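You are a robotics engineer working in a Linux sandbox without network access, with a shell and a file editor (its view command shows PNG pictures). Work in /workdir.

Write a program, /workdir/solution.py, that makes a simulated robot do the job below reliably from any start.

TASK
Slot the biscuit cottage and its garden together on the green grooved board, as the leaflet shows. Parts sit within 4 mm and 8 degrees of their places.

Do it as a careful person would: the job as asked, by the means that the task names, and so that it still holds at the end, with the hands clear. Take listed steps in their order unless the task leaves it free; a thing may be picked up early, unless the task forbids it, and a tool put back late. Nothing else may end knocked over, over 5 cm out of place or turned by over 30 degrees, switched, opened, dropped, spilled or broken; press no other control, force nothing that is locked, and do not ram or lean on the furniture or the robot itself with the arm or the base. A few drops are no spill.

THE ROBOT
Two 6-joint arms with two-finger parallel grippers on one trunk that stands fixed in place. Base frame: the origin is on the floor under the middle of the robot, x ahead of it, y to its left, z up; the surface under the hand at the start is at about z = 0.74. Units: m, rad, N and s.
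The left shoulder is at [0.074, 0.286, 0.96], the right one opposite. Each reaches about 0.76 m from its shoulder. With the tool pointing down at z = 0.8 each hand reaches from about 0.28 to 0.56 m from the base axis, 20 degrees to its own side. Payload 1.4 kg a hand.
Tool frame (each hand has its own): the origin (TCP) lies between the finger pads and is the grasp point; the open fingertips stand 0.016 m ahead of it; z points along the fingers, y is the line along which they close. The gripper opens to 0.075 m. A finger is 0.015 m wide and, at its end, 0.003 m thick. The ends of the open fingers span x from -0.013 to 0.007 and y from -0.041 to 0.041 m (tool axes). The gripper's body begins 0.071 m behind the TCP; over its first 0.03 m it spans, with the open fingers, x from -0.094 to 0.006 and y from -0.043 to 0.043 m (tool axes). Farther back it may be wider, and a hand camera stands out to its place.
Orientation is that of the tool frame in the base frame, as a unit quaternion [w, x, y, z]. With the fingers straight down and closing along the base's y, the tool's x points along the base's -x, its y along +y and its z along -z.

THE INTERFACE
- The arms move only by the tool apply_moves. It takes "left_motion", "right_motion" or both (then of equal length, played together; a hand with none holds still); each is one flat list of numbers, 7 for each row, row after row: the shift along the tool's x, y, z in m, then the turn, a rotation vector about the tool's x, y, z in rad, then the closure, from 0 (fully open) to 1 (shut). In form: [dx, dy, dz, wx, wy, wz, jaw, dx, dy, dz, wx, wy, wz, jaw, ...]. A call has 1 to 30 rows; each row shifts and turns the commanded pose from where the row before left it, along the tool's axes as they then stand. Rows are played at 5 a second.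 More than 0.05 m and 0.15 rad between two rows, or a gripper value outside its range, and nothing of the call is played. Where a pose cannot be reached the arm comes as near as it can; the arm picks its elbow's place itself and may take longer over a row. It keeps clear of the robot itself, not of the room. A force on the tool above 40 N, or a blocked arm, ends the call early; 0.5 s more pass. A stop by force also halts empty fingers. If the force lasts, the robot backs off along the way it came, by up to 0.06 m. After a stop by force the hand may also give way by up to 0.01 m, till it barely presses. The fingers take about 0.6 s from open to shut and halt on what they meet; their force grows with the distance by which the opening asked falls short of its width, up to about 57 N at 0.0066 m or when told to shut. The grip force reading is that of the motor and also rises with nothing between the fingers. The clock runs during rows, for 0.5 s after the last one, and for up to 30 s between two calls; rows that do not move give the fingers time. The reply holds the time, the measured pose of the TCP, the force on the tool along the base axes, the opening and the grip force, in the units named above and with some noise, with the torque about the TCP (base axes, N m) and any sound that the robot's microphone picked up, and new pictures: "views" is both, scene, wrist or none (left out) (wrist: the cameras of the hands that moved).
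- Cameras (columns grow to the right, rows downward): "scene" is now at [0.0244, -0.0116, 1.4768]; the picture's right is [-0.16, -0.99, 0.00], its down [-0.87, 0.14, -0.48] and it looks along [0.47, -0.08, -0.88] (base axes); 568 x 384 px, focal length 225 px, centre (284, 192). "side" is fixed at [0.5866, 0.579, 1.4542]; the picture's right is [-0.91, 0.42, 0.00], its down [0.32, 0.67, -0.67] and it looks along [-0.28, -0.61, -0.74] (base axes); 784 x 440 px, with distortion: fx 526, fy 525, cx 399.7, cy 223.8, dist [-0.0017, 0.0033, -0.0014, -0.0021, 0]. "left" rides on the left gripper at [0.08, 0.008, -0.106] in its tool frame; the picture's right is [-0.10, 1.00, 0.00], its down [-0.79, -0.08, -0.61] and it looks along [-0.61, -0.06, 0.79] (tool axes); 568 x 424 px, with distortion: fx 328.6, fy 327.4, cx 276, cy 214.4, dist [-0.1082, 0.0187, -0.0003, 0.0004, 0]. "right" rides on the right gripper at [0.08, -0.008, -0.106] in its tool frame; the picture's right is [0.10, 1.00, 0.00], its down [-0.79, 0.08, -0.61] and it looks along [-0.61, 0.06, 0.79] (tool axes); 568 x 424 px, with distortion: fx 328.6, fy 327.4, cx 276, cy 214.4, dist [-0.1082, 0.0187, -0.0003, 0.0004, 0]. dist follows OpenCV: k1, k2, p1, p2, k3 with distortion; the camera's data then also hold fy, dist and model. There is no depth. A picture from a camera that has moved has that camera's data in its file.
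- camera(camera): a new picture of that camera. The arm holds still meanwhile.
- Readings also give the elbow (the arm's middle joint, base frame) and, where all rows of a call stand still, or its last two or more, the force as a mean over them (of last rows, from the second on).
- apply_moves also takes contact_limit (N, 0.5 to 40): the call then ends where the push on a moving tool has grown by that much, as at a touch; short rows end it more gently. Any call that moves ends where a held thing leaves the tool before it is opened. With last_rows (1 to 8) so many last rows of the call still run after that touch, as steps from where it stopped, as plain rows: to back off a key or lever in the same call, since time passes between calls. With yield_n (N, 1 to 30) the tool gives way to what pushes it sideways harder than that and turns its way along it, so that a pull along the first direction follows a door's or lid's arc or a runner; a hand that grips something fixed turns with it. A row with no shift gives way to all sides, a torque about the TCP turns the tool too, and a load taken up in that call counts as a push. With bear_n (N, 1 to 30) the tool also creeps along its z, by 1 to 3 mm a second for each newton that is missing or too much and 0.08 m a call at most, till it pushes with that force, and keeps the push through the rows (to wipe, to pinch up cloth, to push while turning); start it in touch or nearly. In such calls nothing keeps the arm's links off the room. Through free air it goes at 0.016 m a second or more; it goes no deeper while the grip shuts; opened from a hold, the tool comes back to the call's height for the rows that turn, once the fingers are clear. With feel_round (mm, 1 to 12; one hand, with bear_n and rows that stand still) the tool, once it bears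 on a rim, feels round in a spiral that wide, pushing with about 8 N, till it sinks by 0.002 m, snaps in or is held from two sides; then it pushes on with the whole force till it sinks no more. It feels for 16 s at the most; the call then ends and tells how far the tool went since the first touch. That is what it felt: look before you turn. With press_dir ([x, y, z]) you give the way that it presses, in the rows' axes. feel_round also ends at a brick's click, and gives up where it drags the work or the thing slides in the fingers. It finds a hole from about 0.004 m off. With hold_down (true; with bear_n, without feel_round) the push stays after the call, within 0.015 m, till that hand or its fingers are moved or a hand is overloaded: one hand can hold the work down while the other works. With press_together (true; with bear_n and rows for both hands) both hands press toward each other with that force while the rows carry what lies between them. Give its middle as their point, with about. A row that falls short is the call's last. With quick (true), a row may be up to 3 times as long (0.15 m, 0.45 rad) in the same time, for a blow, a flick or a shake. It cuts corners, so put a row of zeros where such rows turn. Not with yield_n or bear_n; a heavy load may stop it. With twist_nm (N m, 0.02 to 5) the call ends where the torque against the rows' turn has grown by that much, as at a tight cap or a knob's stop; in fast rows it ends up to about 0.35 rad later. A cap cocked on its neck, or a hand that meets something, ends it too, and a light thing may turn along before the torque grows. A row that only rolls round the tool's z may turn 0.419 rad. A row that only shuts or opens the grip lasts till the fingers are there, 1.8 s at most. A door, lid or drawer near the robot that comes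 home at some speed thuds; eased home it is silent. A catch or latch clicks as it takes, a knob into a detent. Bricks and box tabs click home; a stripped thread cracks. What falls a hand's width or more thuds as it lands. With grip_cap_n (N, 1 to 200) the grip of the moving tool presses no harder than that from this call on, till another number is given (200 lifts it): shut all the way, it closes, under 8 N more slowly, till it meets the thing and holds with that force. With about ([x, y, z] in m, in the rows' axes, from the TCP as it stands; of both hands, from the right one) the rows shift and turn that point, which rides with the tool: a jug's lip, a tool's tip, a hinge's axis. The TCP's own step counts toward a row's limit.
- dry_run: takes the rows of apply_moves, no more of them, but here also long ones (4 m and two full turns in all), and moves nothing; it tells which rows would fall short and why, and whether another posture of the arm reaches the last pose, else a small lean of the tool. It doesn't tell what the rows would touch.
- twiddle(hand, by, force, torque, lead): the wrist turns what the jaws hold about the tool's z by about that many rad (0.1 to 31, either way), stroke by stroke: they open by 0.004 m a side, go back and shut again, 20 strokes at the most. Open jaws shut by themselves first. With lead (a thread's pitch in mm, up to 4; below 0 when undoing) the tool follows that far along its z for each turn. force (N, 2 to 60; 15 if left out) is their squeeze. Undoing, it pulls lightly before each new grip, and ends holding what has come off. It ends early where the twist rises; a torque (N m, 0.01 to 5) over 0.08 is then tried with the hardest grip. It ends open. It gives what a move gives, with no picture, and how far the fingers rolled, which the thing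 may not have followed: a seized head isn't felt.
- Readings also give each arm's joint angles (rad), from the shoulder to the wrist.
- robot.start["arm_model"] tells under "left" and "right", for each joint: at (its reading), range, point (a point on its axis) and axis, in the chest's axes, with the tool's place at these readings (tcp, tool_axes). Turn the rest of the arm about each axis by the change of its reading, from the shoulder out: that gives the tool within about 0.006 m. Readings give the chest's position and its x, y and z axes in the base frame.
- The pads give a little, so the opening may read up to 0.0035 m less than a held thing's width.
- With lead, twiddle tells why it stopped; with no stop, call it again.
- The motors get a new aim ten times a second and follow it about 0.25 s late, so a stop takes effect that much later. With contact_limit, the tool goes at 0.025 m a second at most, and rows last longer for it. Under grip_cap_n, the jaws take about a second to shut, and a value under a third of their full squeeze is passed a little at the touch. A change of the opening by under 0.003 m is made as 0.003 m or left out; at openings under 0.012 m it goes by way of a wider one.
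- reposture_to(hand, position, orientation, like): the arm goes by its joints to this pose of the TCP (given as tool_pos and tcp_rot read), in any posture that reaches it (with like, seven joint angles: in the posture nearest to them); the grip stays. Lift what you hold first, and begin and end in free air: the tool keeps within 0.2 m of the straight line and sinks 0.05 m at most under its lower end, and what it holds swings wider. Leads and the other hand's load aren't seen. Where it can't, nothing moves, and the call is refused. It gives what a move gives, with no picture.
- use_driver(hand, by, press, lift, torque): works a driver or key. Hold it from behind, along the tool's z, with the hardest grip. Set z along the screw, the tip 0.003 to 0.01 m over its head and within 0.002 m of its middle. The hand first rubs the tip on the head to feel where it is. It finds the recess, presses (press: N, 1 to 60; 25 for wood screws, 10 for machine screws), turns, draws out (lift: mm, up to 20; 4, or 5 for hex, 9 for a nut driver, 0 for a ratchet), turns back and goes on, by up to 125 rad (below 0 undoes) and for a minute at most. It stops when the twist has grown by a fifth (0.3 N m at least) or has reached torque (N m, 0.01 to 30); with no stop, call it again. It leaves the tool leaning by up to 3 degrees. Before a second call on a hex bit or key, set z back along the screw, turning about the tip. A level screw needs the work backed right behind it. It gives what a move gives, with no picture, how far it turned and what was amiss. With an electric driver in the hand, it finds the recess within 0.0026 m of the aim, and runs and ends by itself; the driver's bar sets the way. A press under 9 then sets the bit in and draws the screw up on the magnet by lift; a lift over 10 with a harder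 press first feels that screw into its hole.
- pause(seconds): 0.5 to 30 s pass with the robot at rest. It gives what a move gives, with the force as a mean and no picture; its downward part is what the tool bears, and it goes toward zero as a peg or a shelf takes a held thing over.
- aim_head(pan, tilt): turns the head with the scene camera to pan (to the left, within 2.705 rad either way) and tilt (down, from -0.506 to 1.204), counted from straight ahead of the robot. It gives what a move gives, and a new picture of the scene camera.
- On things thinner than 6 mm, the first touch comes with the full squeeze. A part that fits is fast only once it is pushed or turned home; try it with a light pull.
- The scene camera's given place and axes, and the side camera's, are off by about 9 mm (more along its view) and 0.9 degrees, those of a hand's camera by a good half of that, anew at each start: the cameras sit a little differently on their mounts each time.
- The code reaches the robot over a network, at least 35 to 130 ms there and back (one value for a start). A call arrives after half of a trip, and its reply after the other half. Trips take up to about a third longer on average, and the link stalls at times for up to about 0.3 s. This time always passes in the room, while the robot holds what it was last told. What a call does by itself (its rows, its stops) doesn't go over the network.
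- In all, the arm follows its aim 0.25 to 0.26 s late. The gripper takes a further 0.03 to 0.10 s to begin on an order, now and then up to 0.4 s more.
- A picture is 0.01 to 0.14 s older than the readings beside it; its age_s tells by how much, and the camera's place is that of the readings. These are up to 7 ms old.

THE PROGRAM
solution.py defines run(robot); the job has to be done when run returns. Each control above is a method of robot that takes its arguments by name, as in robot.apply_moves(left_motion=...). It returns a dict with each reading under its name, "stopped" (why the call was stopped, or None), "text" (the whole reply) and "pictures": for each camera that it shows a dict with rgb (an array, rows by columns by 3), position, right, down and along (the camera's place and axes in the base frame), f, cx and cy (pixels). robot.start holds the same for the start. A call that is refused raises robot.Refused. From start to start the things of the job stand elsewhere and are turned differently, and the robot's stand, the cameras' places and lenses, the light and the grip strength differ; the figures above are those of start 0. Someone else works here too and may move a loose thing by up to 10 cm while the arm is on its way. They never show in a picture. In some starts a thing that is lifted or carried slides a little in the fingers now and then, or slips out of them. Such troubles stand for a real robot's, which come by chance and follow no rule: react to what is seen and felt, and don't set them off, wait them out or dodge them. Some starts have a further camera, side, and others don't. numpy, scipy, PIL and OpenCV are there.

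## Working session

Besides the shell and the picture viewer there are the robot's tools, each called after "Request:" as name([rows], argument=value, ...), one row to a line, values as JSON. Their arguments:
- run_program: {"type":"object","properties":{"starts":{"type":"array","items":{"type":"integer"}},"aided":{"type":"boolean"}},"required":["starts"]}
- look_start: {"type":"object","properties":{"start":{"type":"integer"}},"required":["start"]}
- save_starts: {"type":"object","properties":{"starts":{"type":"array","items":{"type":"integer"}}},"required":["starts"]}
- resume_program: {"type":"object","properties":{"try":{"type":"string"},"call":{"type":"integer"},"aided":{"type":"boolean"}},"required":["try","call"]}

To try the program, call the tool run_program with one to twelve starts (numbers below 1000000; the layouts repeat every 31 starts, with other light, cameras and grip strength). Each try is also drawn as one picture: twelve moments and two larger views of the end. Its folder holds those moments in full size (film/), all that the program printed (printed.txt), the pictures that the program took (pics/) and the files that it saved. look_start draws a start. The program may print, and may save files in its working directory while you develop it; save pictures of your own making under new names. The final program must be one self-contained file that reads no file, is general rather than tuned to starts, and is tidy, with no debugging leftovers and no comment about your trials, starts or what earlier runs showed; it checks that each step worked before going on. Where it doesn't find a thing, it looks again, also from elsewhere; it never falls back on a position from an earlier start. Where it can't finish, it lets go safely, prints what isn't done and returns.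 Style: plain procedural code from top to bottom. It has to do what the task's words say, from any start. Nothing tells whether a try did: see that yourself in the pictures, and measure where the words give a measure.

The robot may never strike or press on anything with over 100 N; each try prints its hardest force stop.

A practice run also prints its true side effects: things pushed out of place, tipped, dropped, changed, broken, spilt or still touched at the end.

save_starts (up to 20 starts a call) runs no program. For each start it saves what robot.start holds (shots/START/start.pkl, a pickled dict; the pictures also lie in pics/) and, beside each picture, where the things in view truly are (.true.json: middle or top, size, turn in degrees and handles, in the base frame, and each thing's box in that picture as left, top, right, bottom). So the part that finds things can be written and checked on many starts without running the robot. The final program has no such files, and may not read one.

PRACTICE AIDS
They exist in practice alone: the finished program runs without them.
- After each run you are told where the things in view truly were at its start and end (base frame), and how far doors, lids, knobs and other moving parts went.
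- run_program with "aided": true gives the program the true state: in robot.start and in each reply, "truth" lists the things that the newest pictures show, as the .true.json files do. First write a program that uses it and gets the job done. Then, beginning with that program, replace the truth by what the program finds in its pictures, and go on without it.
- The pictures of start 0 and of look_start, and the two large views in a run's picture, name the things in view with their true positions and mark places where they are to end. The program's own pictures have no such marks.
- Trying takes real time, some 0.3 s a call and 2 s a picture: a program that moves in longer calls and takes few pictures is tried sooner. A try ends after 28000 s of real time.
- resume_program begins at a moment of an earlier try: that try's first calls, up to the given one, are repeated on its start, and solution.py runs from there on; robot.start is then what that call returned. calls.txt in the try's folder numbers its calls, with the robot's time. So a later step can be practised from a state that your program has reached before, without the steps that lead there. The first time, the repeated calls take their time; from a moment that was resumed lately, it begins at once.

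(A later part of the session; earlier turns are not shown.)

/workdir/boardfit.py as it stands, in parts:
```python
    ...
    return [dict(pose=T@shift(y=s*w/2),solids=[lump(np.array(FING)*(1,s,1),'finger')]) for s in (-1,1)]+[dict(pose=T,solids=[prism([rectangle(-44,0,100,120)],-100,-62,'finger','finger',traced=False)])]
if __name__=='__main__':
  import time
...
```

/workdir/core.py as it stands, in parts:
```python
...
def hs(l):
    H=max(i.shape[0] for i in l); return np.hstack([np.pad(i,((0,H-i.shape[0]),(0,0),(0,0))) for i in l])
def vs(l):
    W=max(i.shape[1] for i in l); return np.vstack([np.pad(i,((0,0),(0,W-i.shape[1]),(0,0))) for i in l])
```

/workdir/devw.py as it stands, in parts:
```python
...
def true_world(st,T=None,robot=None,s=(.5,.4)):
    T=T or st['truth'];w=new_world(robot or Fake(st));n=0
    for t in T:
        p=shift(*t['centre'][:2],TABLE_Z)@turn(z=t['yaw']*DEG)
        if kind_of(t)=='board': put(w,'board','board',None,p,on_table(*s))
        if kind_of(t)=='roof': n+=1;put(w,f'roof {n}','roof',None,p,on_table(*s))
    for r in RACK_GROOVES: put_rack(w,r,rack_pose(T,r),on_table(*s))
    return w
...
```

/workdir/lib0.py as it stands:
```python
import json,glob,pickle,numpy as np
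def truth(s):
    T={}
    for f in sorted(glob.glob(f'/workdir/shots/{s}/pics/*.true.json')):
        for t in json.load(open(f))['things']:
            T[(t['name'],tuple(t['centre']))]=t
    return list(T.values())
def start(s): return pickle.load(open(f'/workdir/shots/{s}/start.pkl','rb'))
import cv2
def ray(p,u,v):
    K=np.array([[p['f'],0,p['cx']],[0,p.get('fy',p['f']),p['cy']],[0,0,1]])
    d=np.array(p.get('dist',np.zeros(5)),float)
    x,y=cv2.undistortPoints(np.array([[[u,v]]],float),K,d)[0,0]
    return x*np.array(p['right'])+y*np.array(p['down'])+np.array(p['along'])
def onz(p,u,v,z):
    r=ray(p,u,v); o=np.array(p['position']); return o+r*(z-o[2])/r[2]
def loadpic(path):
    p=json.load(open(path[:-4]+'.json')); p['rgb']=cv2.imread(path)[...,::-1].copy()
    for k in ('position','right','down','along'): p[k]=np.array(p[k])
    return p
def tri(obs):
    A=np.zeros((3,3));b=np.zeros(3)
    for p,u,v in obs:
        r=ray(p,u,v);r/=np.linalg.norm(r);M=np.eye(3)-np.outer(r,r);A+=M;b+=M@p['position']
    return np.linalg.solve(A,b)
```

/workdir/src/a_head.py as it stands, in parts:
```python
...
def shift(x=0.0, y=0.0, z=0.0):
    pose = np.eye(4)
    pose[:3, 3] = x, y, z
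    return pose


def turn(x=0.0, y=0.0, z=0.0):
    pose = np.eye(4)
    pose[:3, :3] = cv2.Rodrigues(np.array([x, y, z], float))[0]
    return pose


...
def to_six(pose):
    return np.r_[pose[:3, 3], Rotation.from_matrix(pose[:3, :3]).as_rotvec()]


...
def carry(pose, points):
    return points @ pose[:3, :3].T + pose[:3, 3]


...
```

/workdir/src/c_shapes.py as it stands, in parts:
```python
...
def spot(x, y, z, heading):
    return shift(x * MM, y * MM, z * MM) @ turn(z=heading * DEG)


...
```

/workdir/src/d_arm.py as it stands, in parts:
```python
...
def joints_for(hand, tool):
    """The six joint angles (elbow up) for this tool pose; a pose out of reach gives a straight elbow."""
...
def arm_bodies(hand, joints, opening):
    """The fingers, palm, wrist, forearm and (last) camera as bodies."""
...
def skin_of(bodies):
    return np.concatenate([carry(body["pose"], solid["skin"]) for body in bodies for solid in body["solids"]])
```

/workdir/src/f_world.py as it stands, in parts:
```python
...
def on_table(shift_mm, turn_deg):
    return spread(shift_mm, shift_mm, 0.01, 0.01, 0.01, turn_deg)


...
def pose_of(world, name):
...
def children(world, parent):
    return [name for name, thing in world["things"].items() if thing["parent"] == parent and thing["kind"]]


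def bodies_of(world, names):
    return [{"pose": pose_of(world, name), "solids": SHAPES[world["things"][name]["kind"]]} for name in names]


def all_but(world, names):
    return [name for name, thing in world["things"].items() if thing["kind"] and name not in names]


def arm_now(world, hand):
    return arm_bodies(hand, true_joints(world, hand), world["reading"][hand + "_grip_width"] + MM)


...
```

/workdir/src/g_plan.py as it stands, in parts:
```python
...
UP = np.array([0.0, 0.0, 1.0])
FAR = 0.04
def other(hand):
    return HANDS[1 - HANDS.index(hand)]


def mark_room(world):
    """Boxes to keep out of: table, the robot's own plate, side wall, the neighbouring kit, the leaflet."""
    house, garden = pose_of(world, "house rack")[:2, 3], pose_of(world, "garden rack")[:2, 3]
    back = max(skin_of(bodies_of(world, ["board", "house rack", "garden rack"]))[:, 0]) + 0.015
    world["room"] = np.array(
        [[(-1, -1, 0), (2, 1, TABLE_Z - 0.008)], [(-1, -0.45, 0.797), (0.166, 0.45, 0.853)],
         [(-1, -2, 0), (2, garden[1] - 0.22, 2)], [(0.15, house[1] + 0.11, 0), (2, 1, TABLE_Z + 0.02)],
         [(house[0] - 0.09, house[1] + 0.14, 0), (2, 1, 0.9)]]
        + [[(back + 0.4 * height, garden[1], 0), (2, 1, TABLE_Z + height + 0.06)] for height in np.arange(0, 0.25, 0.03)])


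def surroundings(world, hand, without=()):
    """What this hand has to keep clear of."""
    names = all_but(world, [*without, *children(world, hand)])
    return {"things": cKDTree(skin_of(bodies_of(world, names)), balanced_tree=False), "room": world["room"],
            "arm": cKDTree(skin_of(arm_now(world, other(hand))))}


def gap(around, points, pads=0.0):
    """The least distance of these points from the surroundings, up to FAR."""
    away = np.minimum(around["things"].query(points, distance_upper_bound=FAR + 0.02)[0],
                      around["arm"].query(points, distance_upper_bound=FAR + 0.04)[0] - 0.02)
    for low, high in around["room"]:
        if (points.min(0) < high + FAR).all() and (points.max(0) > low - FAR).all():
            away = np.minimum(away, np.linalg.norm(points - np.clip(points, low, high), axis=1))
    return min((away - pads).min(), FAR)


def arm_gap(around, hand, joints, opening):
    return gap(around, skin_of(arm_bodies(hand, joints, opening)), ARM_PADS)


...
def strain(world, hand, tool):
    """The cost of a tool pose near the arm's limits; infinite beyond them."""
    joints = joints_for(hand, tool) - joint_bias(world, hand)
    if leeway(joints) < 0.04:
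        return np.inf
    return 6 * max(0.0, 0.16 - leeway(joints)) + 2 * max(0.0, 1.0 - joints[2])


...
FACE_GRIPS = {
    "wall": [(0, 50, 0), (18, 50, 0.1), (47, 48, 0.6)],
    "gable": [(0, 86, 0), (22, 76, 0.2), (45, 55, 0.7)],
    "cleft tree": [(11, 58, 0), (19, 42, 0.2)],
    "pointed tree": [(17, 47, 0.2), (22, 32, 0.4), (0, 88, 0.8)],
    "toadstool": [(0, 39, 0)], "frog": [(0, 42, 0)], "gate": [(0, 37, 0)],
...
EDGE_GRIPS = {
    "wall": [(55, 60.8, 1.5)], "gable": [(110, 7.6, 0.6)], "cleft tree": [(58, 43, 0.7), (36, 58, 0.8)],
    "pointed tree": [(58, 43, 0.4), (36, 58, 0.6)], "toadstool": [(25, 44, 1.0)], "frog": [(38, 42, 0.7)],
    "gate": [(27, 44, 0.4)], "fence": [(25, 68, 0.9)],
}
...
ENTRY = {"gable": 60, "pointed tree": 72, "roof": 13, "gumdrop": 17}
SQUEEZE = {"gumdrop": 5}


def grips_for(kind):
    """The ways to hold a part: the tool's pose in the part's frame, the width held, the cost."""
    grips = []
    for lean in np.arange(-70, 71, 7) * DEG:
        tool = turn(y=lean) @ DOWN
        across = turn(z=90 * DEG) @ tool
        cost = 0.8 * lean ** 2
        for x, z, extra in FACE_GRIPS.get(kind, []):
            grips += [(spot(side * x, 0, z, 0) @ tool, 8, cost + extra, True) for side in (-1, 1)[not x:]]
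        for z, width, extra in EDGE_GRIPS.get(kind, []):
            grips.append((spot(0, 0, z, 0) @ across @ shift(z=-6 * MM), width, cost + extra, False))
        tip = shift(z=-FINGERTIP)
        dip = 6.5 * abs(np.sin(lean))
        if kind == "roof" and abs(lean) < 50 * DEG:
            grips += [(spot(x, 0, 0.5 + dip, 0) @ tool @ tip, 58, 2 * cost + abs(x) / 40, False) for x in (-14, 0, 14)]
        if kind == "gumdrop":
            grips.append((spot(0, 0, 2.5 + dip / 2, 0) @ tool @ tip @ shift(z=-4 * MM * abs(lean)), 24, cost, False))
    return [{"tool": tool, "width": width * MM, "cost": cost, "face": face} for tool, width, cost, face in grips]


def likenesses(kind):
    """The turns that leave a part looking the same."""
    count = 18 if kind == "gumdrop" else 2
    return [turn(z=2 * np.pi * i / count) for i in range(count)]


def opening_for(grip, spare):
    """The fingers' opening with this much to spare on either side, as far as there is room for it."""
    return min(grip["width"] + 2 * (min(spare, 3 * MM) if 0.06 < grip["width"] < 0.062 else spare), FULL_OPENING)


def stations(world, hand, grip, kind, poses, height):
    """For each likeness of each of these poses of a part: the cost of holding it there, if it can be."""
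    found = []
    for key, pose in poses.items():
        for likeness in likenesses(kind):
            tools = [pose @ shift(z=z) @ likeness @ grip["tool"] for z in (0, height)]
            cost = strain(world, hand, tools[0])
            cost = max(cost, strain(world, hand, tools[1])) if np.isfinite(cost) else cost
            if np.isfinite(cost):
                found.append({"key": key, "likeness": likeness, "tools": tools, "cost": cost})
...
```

```bash
cd /workdir && python - <<'E'
from lib0 import *
print({tuple(t['foot_top_z']) for s in range(31) for t in truth(s) if t['name'].startswith('groo')})
for s in range(0,31,3):
    st=start(s);print(s,st['left_tool_pos'],st['right_tool_pos'],st['head pan, tilt'],list(st['pictures']),st['chest position'])
E
python - <<'E'
import re
src=open('/workdir/src/g_plan.py').read()
i=src.index('def grips_for(kind):')
new='''def grips_for(kind):
    """The ways to hold a part: the tool's pose in the part's frame, the width held, the cost."""
    grips = []
    for lean in np.arange(-70, 71, 7) * DEG:
        tool = turn(y=lean) @ DOWN
        across = turn(z=90 * DEG) @ tool
        cost = 0.8 * lean ** 2
        for x, z, extra in FACE_GRIPS.get(kind, []):
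            grips += [(spot(side * x, 0, z, 0) @ tool, 8, cost + extra, True) for side in (-1, 1)[not x:]]
        for z, width, extra in EDGE_GRIPS.get(kind, []):
            grips.append((spot(0, 0, z, 0) @ across @ shift(z=-6 * MM), width, cost + extra, False))
        tip = shift(z=-FINGERTIP)
        dip = 6.5 * abs(np.sin(lean))
        if kind == "roof" and abs(lean) < 50 * DEG:
            grips += [(spot(x, 0, 0.5 + dip, 0) @ tool @ tip, 58, 2 * cost + abs(x) / 40, False) for x in (-14, 0, 14)]
        if kind == "gumdrop":
            grips.append((spot(0, 0, 2.5 + dip / 2, 0) @ tool @ tip @ shift(z=-4 * MM * abs(lean)), 24, cost, False))
    part, palm = cKDTree(SKINS[kind]), skin_of([{"pose": np.eye(4), "solids": PALM + HAND_CAMERA}])
    return [{"tool": tool, "width": width * MM, "cost": cost, "face": face} for tool, width, cost, face in grips
            if part.query(carry(tool, palm))[0].min() > 10 * MM]


GRIPS = {kind: grips_for(kind) for kind in ORDER}


def likenesses(kind):
    """The turns that leave a part looking the same."""
    count = 18 if kind == "gumdrop" else 2
    return [turn(z=2 * np.pi * i / count) for i in range(count)]


def opening_for(grip, spare):
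    """The fingers' opening with this much to spare on either side, as far as there is room for it."""
    return min(grip["width"] + 2 * (min(spare, 3 * MM) if 0.06 < grip["width"] < 0.062 else spare), FULL_OPENING)


def way_out(pose):
    """The direction in which a part leaves the seat that it has in this pose."""
    return pose[:3, 2] if pose[2, 2] > 0.7 else UP


def seat_at(parent, local, entry, cost=0.0, tilt=np.eye(4), name=None):
    """A seat that a part meets entry above it; it is let go there, displaced by tilt."""
    return {"parent": parent, "local": local, "entry": entry, "cost": cost, "tilt": tilt, "name": name}


def seats_for(kind, place):
    """A roof that the hand cannot tilt fully is hooked over its tabs at a flatter angle, and then sinks."""
    hinge = shift(y=29 * MM)
    return [seat_at("board", place, ENTRY.get(kind, RAIL) * MM, 5 * angle, hinge @ turn(x=-angle) @ inv(hinge))
            for angle in np.array([0, 9, 18] if kind == "roof" else [0]) * DEG]


def stations(world, hand, grip, kind, seats):
    """Each way in which the hand reaches one of these seats with this grip, cheapest first."""
    found = []
    for seat in seats:
        pose = pose_of(world, seat["parent"]) @ seat["local"]
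        for likeness in likenesses(kind):
            low = pose @ seat["tilt"] @ likeness @ grip["tool"]
            high = shift(*way_out(pose) * (seat["entry"] + HOVER)) @ low
            cost = strain(world, hand, low)
            cost = max(cost, strain(world, hand, high)) if np.isfinite(cost) else cost
            if np.isfinite(cost):
                found.append(dict(seat, likeness=likeness, tools=(low, high), cost=cost + seat["cost"]))
    return sorted(found, key=lambda station: station["cost"])


def best_station(around, hand, found, opening, budget):
    """The cheapest of these stations once the room round the hand is counted in."""
    best = None
    for station in found:
        if station["cost"] >= budget:
            break
        room = min(arm_gap(around[station["name"]], hand, joints_for(hand, tool), opening) for tool in station["tools"])
        cost = station["cost"] + (max(0.0, 8 * MM - room) / (5 * MM)) ** 2
        if room > 1.5 * MM and cost < budget:
            best, budget = dict(station, cost=cost), cost
    return best


def plan_move(world, kind, sources, targets):
    """The best hand and grip for taking a part from one of the sources to one of the targets; None if there is none."""
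    options = []
    for hand in HANDS:
        for grip in GRIPS[kind]:
            picks = stations(world, hand, grip, kind, sources)
            places = picks and stations(world, hand, grip, kind, targets)
            if places:
                options.append((grip["cost"] + picks[0]["cost"] + places[0]["cost"], hand, grip, picks, places))
    around = {seat["name"]: surroundings(world, [seat["name"]]) for seat in sources}
    best = {"cost": np.inf}
    for least, hand, grip, picks, places in sorted(options, key=lambda option: option[0]):
        if least >= best["cost"]:
            break
        budget = best["cost"] - grip["cost"]
        pick = best_station(around, hand, picks, opening_for(grip, 8 * MM), budget - places[0]["cost"])
        place = pick and best_station({None: around[pick["name"]]}, hand, places, opening_for(grip, 4 * MM),
                                      budget - pick["cost"])
        if place:
            best = {"cost": grip["cost"] + pick["cost"] + place["cost"], "hand": hand, "grip": grip,
                    "pick": pick, "place": place}
    return best if "hand" in best else None


def resting_seats(world, kind, names):
    """Where a part may wait for a second grip: in a free groove or, a flat one, on a free spot of the table."""
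    if kind in GROOVE_LENGTH:
        seats = [seat_at(parent, spot(x, y, top, heading), RAIL * MM)
                 for parent, top, grooves in [("board", LAWN_TOP, BOARD_GROOVES),
                                              *((rack, RACK_TOP, RACK_GROOVES[rack]) for rack in RACK_GROOVES)]
                 for owner, x, y, heading in grooves if GROOVE_LENGTH[owner] > GROOVE_LENGTH[kind] - 4]
    else:
        seats = [seat_at(None, shift(x, y, TABLE_Z) @ turn(z=heading * DEG), 0.0)
                 for x in (0.26, 0.32, 0.38) for y in np.arange(-0.24, 0.25, 0.04)
                 for heading in ((0, 45, 90, 135) if kind == "roof" else (0,))]
    around = surroundings(world, [])
    skin = SKINS[kind][SKINS[kind][:, 2] > (RAIL + 8) * MM] if kind in GROOVE_LENGTH else SKINS[kind]
    return [seat for seat in seats
            if around["things"].query(carry(pose_of(world, seat["parent"]) @ seat["local"], skin))[0].min() > 7 * MM]


def plan_route(world, kind, names, place):
    """The next move toward filling this place with one of these parts: straight there, or to a resting seat."""
    sources = [seat_at(world["things"][name]["parent"], world["things"][name]["local"], RAIL * MM, name=name)
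               for name in names]
    best = plan_move(world, kind, sources, seats_for(kind, place))
    if best is None or best["cost"] > 2 * DETOUR:
        rests = []
        for seat in resting_seats(world, kind, names):
            onward = plan_move(world, kind, [seat], seats_for(kind, place))
            if onward:
                rests.append(dict(seat, cost=onward["cost"] + DETOUR))
        first = plan_move(world, kind, sources, rests)
        if first and (best is None or first["cost"] < best["cost"]):
            best = first
    return best
'''
src=src[:i]+new
src=src.replace('SQUEEZE = {"gumdrop": 5}','SQUEEZE = {"gumdrop": 5}\nHOVER = 9 * MM\nDETOUR = 1.5')
src=src.replace('''def surroundings(world, hand, without=()):
    """What this hand has to keep clear of."""
    names = all_but(world, [*without, *children(world, hand)])
    return {"things": cKDTree(skin_of(bodies_of(world, names)), balanced_tree=False), "room": world["room"],
            "arm": cKDTree(skin_of(arm_now(world, other(hand))))}''','''def surroundings(world, without, arms=()):
    """What a hand has to keep clear of: the room, all things but those named, and these bodies of the other arm."""
    return {"things": cKDTree(skin_of(bodies_of(world, all_but(world, without))), balanced_tree=False),
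            "room": world["room"], "arm": cKDTree(skin_of(arms) if arms else [(9, 9, 9)])}''')
open('/workdir/src/g_plan.py','w').write(src)
E
cat > plantest.py <<'E'
from devw import *
import time,sys
from multiprocessing import Pool
def desc(kind,p):
    T=p['grip']['tool'];lean=np.degrees(np.arctan2(T[2,0],-T[2,2]))
    t=to_six(p['place']['tilt'])[3]/DEG
    return '%s%s%s%+03d%s %.1f'%(kind[:2],p['hand'][0].upper(),'f' if p['grip']['face'] else 'e',round(lean),'t%d'%-round(t) if abs(t)>1 else '',p['cost'])
def one(s):
    st=start(s);w=true_world(st,truth(s));mark_room(w);rng=np.random.default_rng(s+int(sys.argv[1])*100)
    for h in HANDS: w['bias'][h+' error']=rng.normal(0,.025,6)*(s>=0)
    g=pose_of(w,'garden rack')[:3,3]
    for i,(dx,dy) in enumerate(((-.17,.03),(.05,-.14))): put(w,f'gumdrop {i+1}','gumdrop',None,shift(max(g[0]+dx,.22),g[1]+dy,.74),on_table(1,1))
    out=[];t0=time.time()
    for kind in ORDER:
        free=list(PLACES[kind]);names=[n for n,t in w['things'].items() if t['kind']==kind]
        while free:
            if kind=='roof' and len(free)==1:
                T=w['things'][names[0]]['local']
                if T[0,3]<.25: T[0,3]=.28
            ps=[plan_route(w,kind,names,pl) for pl in free]
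            k=int(np.argmax([p['cost'] if p else 99 for p in ps]));p=ps[k];n=p['pick']['name'] if p else names[0];o=''
            if p and p['place']['local'] is not free[k]:
                put(w,n,kind,p['place']['parent'],p['place']['local'],GROOVE_PLAY);o=desc(kind,p)+'>';p=plan_route(w,kind,[n],free[k])
            put(w,n,kind,'board',free.pop(k),GROOVE_PLAY);names.remove(n)
            if not p or o or p['cost']>2.5: out.append(o+(desc(kind,p) if p else kind[:2]+' ******'))
    b=pose_of(w,'board')
    return '%2d %.2f %4d '%(s,b[0,3],np.degrees(np.arctan2(b[1,0],b[0,0])))+'|'.join(out)+' %ds'%(time.time()-t0)
if __name__=='__main__':
    for l in Pool(2).imap(one,list(map(int,sys.argv[2:])) or range(31)): print(l,flush=True)
E
OMP_NUM_THREADS=1 timeout 570 python plantest.py 0
```

```text
{(0.74, 0.754)}
0 [0.2699, 0.041, 0.9552] [0.3419, -0.1981, 0.9753] [-0.162, 1.07] ['scene', 'right', 'left', 'side'] [0.0, 0.0001, 0.96]
3 [0.3001, 0.3972, 0.9518] [0.3349, -0.2864, 0.9543] [0.199, 0.995] ['scene', 'right', 'left', 'side'] [0.0001, 0.0, 0.9599]
6 [0.2696, 0.0421, 0.9549] [0.3233, -0.3266, 1.0284] [-0.021, 1.025] ['scene', 'right', 'left', 'side'] [0.0, -0.0001, 0.96]
9 [0.289, 0.4186, 0.9948] [0.3407, -0.2007, 0.9542] [0.208, 1.016] ['scene', 'right', 'left', 'side'] [-0.0001, -0.0, 0.9599]
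12 [0.2743, 0.0019, 0.9552] [0.3136, -0.2399, 1.002] [-0.127, 1.101] ['scene', 'right', 'left', 'side'] [0.0001, -0.0001, 0.9602]
15 [0.2739, 0.0085, 0.9555] [0.2802, -0.2788, 0.991] [-0.185, 1.136] ['scene', 'right', 'left', 'side'] [0.0, 0.0002, 0.9598]
18 [0.2892, 0.4258, 0.9537] [0.345, -0.1924, 0.9538] [-0.157, 1.054] ['scene', 'right', 'left', 'side'] [-0.0001, 0.0001, 0.9599]
21 [0.2684, 0.0558, 0.9984] [0.323, -0.2273, 1.0041] [-0.162, 1.114] ['scene', 'right', 'left', 'side'] [-0.0001, -0.0, 0.96]
24 [0.2703, 0.0462, 0.9546] [0.277, -0.1872, 1.0214] [-0.152, 1.096] ['scene', 'right', 'left', 'side'] [0.0, 0.0001, 0.9601]
27 [0.2724, -0.0232, 0.9553] [0.3019, -0.2944, 0.9541] [-0.201, 1.077] ['scene', 'right', 'left', 'side'] [-0.0001, 0.0, 0.9598]
30 [0.2723, 0.0332, 0.9536] [0.2925, -0.2677, 1.0106] [-0.113, 0.993] ['scene', 'right', 'left', 'side'] [0.0, 0.0001, 0.96]
 0 0.32   93  14s
 1 0.42    5  25s
 2 0.42  -94  18s
 3 0.36  -13 fe ****** 42s
 4 0.52  -91 poRe-21 3.2>poRe+28 1.2 20s
 5 0.37  -86 toRf+00 3.3>toLf-49 1.8 37s
 6 0.39   95  14s
 7 0.47  -86  14s
 8 0.49  -90 waLe-56 2.6 16s
 9 0.45    7 feRf+00 3.4>feLf-49 1.8 21s
10 0.49  -84  16s
11 0.51  -96 waLf+00 3.6>waLf-28 0.9 20s
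12 0.38 -169 roLe-35t18 4.7|feRf+00 2.3>feLf-42 0.6 29s
13 0.46  -98  12s
14 0.46  -98  17s
15 0.37  -88  22s
16 0.47  -89  17s
17 0.48  -92 roLe-35t18 2.5 13s
18 0.52    4 clRe-28 2.7>clLf-35 0.3|poRe-42 3.2>poLe-35 0.9|ro ******|fr ******|fe ****** 33s
19 0.42  171 roRe-35t18 2.8|toRf-07 3.2>toLe+28 1.7|fe ****** 26s
20 0.45  -91  16s
21 0.38  -95 gu ****** 34s
22 0.41  -88  19s
23 0.46  100 gaRf-35 2.5>gaLf-42 0.7|fe ******|feRf-42 2.7>feLf-42 0.6 44s
24 0.39   -4  21s
25 0.44  178 ro ******|toRf+00 3.4>toLe-42 1.9|fe ****** 31s
26 0.41 -163 roLe-35t18 3.0|toRf+00 3.2>toLe-42 1.7|feRf+00 2.3>feLf-42 0.6 29s
27 0.41    3  15s
28 0.34  -94  26s
29 0.49  -89  21s
30 0.48  -91  17s
```

```bash
cd /workdir && cat > t.py <<'E'
from devw import *
def full(s,upto):
    st=start(s);w=true_world(st,truth(s));mark_room(w)
    for kind in ORDER[:ORDER.index(upto)]:
        for n,pl in zip([n for n,t in w['things'].items() if t['kind']==kind],PLACES[kind]): put(w,n,kind,'board',pl,GROOVE_PLAY)
    return w
if __name__=='__main__':
  for s,kind in ((3,'fence'),(18,'fence'),(19,'fence'),(23,'fence'),(25,'fence'),(18,'frog'),(18,'roof'),(25,'roof')):
    w=full(s,kind);ar=surroundings(w,[]);B=pose_of(w,'board')
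    for pl in PLACES[kind]:
        P=B@pl;o=[]
        for h in HANDS:
            L=[]
            for g in GRIPS[kind]:
                for stn in stations(w,h,g,kind,seats_for(kind,pl)):
                    room=min(arm_gap(ar,h,joints_for(h,t),opening_for(g,.004)) for t in stn['tools'])
                    T=g['tool'];L.append((g['cost']+stn['cost']+(max(0,.008-room)/.005)**2+(room<.0015)*10,'f' if g['face'] else 'e',round(np.degrees(np.arctan2(T[2,0],-T[2,2]))),round(room*1e3)))
            L.sort();o.append((h,len(L),[(round(c,1),*r) for c,*r in L[:3]]))
        if min([x[2][0][0] if x[2] else 99 for x in o])>.7: print(s,kind,P[:2,3].round(2),round(np.degrees(np.arctan2(P[1,0],P[0,0]))),str(o).replace('np.float64',''))
E
OMP_NUM_THREADS=1 python t.py
```

```text
3 fence [ 0.22 -0.02] 77 [('left', 68, [((13.8), 'f', -21, -1), ((15.0), 'f', -14, -3), ((15.0), 'f', -14, -3)]), ('right', 76, [((13.3), 'f', -21, -1), ((13.7), 'f', -7, -1), ((14.0), 'f', -7, -2)])]
18 fence [0.66 0.01] 94 [('left', 4, [((18.3), 'e', -56, -5), ((19.0), 'e', -63, -5), ((19.1), 'e', -49, -5)]), ('right', 4, [((18.2), 'e', -56, -5), ((19.1), 'e', -49, -5), ((25.8), 'e', -63, -11)])]
18 fence [ 0.6  -0.05] 4 [('left', 14, [((2.5), 'f', -42, 4), ((15.9), 'f', -49, -3), ((16.1), 'f', -49, -3)]), ('right', 20, [((0.8), 'f', -42, 6), ((1.1), 'f', -35, 4), ((1.1), 'f', -28, 5)])]
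19 fence [ 0.56 -0.03] -99 [('left', 12, [((17.1), 'e', -35, -4), ((17.6), 'e', -49, -4), ((17.8), 'e', -42, -5)]), ('right', 27, [((15.5), 'f', -35, -3), ((15.8), 'f', -35, -3), ((16.0), 'f', -49, -4)])]
23 fence [ 0.56 -0.11] 100 [('left', 12, [((16.6), 'f', -49, -3), ((16.8), 'f', -56, -4), ((17.3), 'f', -56, -4)]), ('right', 27, [((17.2), 'e', -21, -4), ((17.8), 'e', -28, -5), ((18.1), 'f', -35, -5)])]
25 fence [ 0.57 -0.06] -92 [('left', 13, [((2.6), 'f', 42, 5), ((17.6), 'e', -49, -4), ((17.7), 'f', -56, -4)]), ('right', 50, [((15.9), 'e', -28, -3), ((16.0), 'f', -35, -3), ((16.1), 'f', -49, -4)])]
18 frog [0.59 0.01] 4 [('left', 13, [((16.1), 'e', -56, -2), ((16.6), 'f', -35, -4), ((16.7), 'e', -49, -3)]), ('right', 8, [((16.7), 'f', -35, -4), ((16.7), 'f', -42, -5), ((17.1), 'f', -56, -5)])]
18 roof [0.51 0.07] 94 [('left', 20, [((3.7), 'e', -49, 10), ((14.7), 'e', 49, 1), ((14.9), 'e', 35, 1)]), ('right', 0, [])]
25 roof [ 0.52 -0.13] 88 [('left', 0, []), ('right', 7, [((15.6), 'e', 49, 0), ((16.5), 'e', 42, -1), ((16.6), 'e', 49, -1)])]
```

```bash
cd /workdir && python - <<'E'
from devw import *
ims=[]
for s in (19,23,25,18):
    st=start(s);c='side' if 'side' in st['pictures'] else 'scene';ims.append(st['pictures'][c]['rgb'][...,::-1]);print(s,c)
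cv2.imwrite('v/a.png',vs([hs(ims[:2]),hs(ims[2:])]))
E
```

```text
19 side
23 side
25 side
18 side
```

View /workdir/v/a.png

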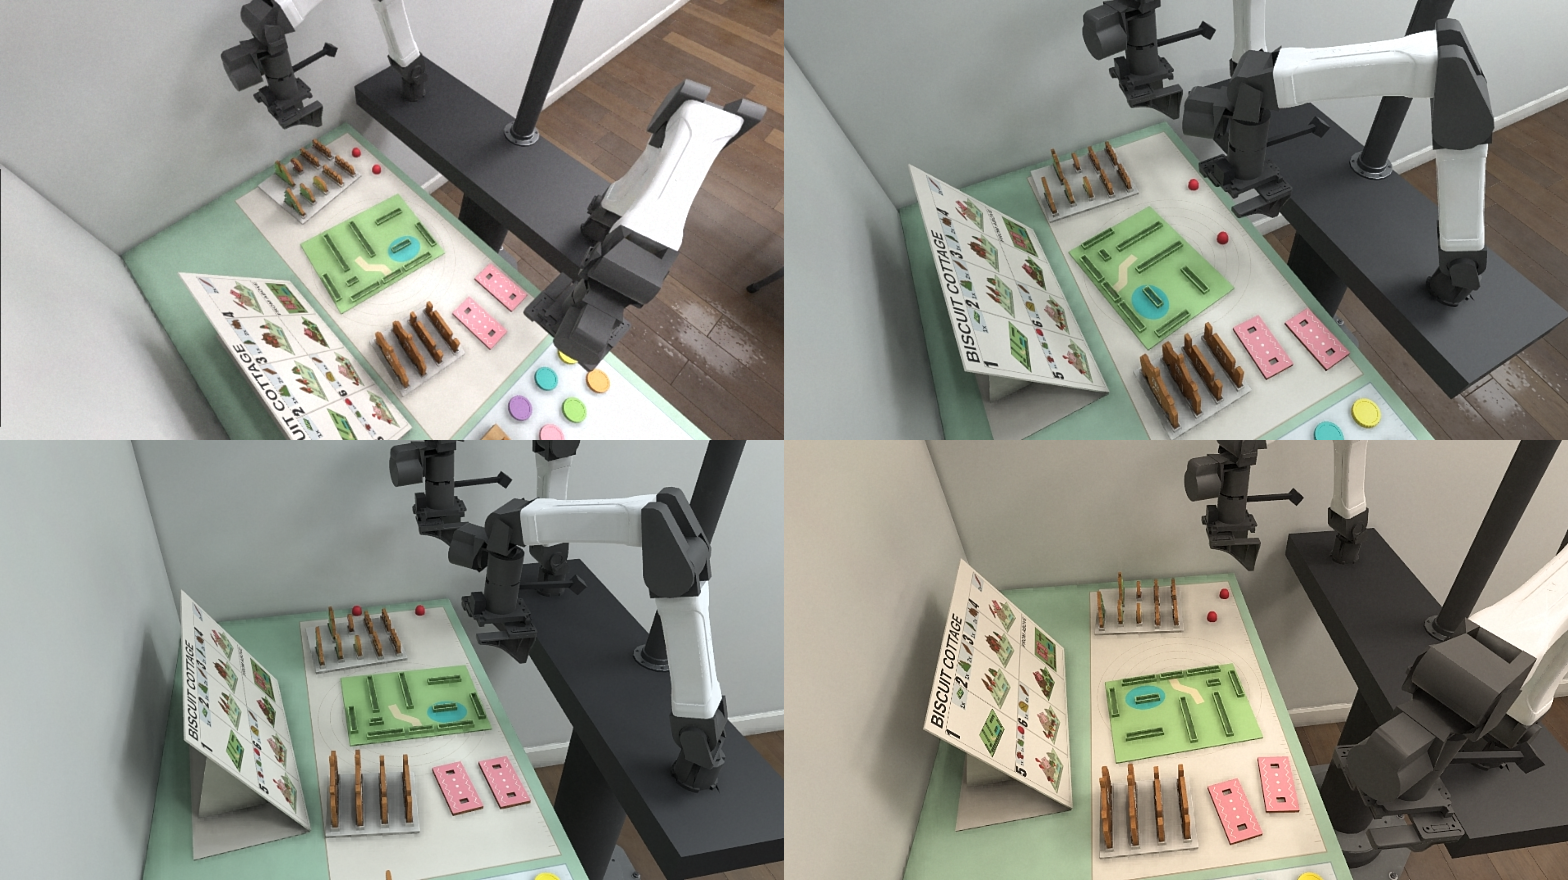

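```bash
cd /workdir && cat > t2.py <<'E'
from t import *
for s,kind,xy in ((3,'fence',(.22,-.02)),(18,'fence',(.66,.01)),(19,'fence',(.56,-.03)),(23,'fence',(.56,-.11)),(25,'fence',(.57,-.06)),(18,'frog',(.59,.01))):
    w=full(s,kind);B=pose_of(w,'board')
    pl=min(PLACES[kind],key=lambda p:np.linalg.norm((B@p)[:2,3]-xy));print(s,kind,pl[:2,3])
    trees={n:cKDTree(skin_of(bodies_of(w,[n]))) for n in all_but(w,[])}
    for h in HANDS:
        L=[]
        for g in GRIPS[kind]:
            for stn in stations(w,h,g,kind,seats_for(kind,pl)):
                P=skin_of(arm_bodies(h,joints_for(h,stn['tools'][0]),opening_for(g,.004)))
                d={n:(t.query(P,distance_upper_bound=.05)[0]-ARM_PADS).min() for n,t in trees.items()};n=min(d,key=d.get)
                r=[(np.linalg.norm(P-np.clip(P,lo,hi),axis=1)-ARM_PADS).min() for lo,hi in w['room']]
                T=g['tool'];L.append((-round(d[n]*1e3),'f' if g['face'] else 'e',round(np.degrees(np.arctan2(T[2,0],-T[2,2]))),n,'room%d'%np.argmin(r),round(min(r)*1e3),round(float(stn['cost']),1)))
        L.sort();print('   ',h,L[:4])
E
OMP_NUM_THREADS=1 python t2.py
```

```text
3 fence [-0.132  -0.0395]
    left [(-7, 'e', -70, 'board', 'room1', -13, 0.0), (-7, 'e', -63, 'board', 'room1', -13, 0.0), (-6, 'e', -56, 'board', 'room1', -13, 0.0), (-6, 'e', -49, 'board', 'room1', -8, 0.0)]
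    right [(-9, 'f', -63, 'board', 'room1', -12, 0.5), (-8, 'f', -56, 'board', 'room1', -9, 0.0), (-8, 'f', -56, 'board', 'room1', -7, 0.0), (-7, 'e', -70, 'board', 'room1', -13, 0.7)]
18 fence [ 0.132  -0.0395]
    left [(4, 'e', -63, 'board', 'room0', -5, 0.0), (4, 'e', -49, 'board', 'room0', 16, 0.8), (5, 'e', -56, 'board', 'room0', -2, 0.2), (11, 'e', -70, 'roof 1', 'room0', -5, 0.0)]
    right [(4, 'e', -49, 'board', 'room0', 16, 0.8), (5, 'e', -56, 'board', 'room0', -2, 0.1), (11, 'e', -70, 'gable 3', 'room0', -5, 0.0), (11, 'e', -63, 'gable 3', 'room0', -5, 0.0)]
19 fence [-0.132  -0.0395]
    left [(0, 'f', -70, 'toadstool 6', 'room8', -13, 0.5), (3, 'f', -63, 'house rack', 'room8', -13, 1.2), (4, 'e', -63, 'roof 2', 'room0', -5, 0.0), (4, 'e', -49, 'gable 3', 'room0', 16, 0.0)]
    right [(3, 'e', -28, 'roof 2', 'room7', 7, 0.3), (3, 'f', -35, 'roof 2', 'room9', 6, 0.5), (3, 'f', -35, 'roof 2', 'room9', 10, 0.1), (4, 'e', -70, 'board', 'room0', -5, 0.0)]
23 fence [-0.072  -0.0915]
    left [(3, 'f', -49, 'board', 'room5', 17, 0.7), (4, 'f', -56, 'board', 'room0', 0, 0.2), (4, 'f', -56, 'board', 'room0', 0, 0.5), (4, 'f', -56, 'board', 'room0', 0, 1.2)]
    right [(-7, 'f', -49, 'board', 'room8', -13, 1.4), (-6, 'f', -42, 'board', 'room8', -11, 1.6), (-6, 'f', -42, 'board', 'room9', -8, 1.2), (-6, 'f', -42, 'board', 'room9', -7, 1.0)]
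25 fence [-0.132  -0.0395]
    left [(-5, 'f', 42, 'board', 'room0', 14, 1.6), (1, 'f', -70, 'house rack', 'room0', -5, 0.3), (4, 'e', -70, 'board', 'room0', -5, 0.0), (4, 'e', -63, 'roof 2', 'room0', -5, 0.0)]
    right [(2, 'e', -21, 'roof 1', 'room0', 27, 1.0), (3, 'e', -28, 'roof 2', 'room0', 27, 0.1), (3, 'f', -35, 'roof 2', 'room0', 27, 0.6), (3, 'f', -35, 'roof 2', 'room0', 27, 1.5)]
18 frog [ 0.062  -0.0345]
    left [(2, 'e', -56, 'roof 1', 'room0', 11, 0.2), (3, 'e', -49, 'roof 1', 'room0', 29, 0.6), (3, 'f', -35, 'roof 2', 'room0', 39, 0.5), (4, 'e', -70, 'pointed tree 9', 'room0', -5, 0.0)]
    right [(-20, 'e', -70, 'roof 1', 'room0', -5, 0.6), (-18, 'e', -63, 'roof 1', 'room0', -5, 1.5), (3, 'f', -35, 'roof 2', 'room0', 39, 0.6), (4, 'f', -63, 'gable 3', 'room0', -5, 0.0)]
```

```bash
cd /workdir && python - <<'E'
src=open('/workdir/src/g_plan.py').read()
a=src.index('def seats_for(kind, place):');b=src.index('def stations(')
src=src[:a]+'''def seats_for(kind, place):
    """Where the hand needs it, a roof is hooked over its tabs too flat, or a foot set in its groove askew."""
    if kind == "roof":
        hinge = shift(y=29 * MM)
        tilts = [(6 * angle, hinge @ turn(x=-angle) @ inv(hinge)) for angle in np.array([0, 9, 17, 24]) * DEG]
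    else:
        angles = (0,) if kind in ENTRY else (0, -4, 4, -7, 7)
        tilts = [(abs(angle) / 4, shift(z=abs(angle) * MM / 4) @ turn(x=angle * DEG)) for angle in angles]
    return [seat_at("board", place, ENTRY.get(kind, RAIL) * MM, cost, tilt) for cost, tilt in tilts]


'''+src[b:]
src=src.replace('''"frog": [(38, 42, 0.7)],
    "gate": [(27, 44, 0.4)], "fence": [(25, 68, 0.9)],''','''"frog": [(38, 42, 0.7)],
    "gate": [(27, 44, 0.4), (33, 44, 0.7)], "fence": [(25, 68, 0.9), (31, 68, 1.2)],''')
src=src.replace('''            away = np.minimum(away, np.linalg.norm(points - np.clip(points, low, high), axis=1))
    return min((away - pads).min(), FAR)''','''            away = np.minimum(away, np.linalg.norm(points - np.clip(points, low, high), axis=1))
    return min(away.min(), FAR)''').replace('''[0] - 0.02)
    for low''','''[0] - 0.02) - pads
    for low''')
open('/workdir/src/g_plan.py','w').write(src)
E
OMP_NUM_THREADS=1 timeout 570 python plantest.py 0 3 18 19 23 25 12 26 21 5 9
```

```text
 3 0.36  -13  32s
18 0.52    4 clRe-28 2.7>clLf-35 0.3|poRe-42 3.2>poLe-35 0.9|roLe-35t24 4.3|fr ******|fe ****** 56s
19 0.42  171 roRe-35t17 3.1|toRf-14 3.1>toLe+35 1.5|feRf+00 5.4>feLf-35t-7 3.7 76s
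23 0.46  100 feRf+14t7 2.6 27s
25 0.44  178 roRe-14 8.3>roRe-14 6.7|toRf-28t-7 3.3|feRf+00 4.8>feLf-42t-7 3.1 70s
12 0.38 -169 roLe-35t24 3.7|feRf+00 2.3>feLf-42 0.6 41s
26 0.41 -163 roLe-35t17 3.4|toRf+00 3.2>toLf+07t-4 1.7|feRf+00 2.3>feLf-42 0.6 43s
21 0.38  -95 gu ****** 33s
 5 0.37  -86  24s
 9 0.45    7 feRf+00 3.4>feLf-49 1.8 31s
```

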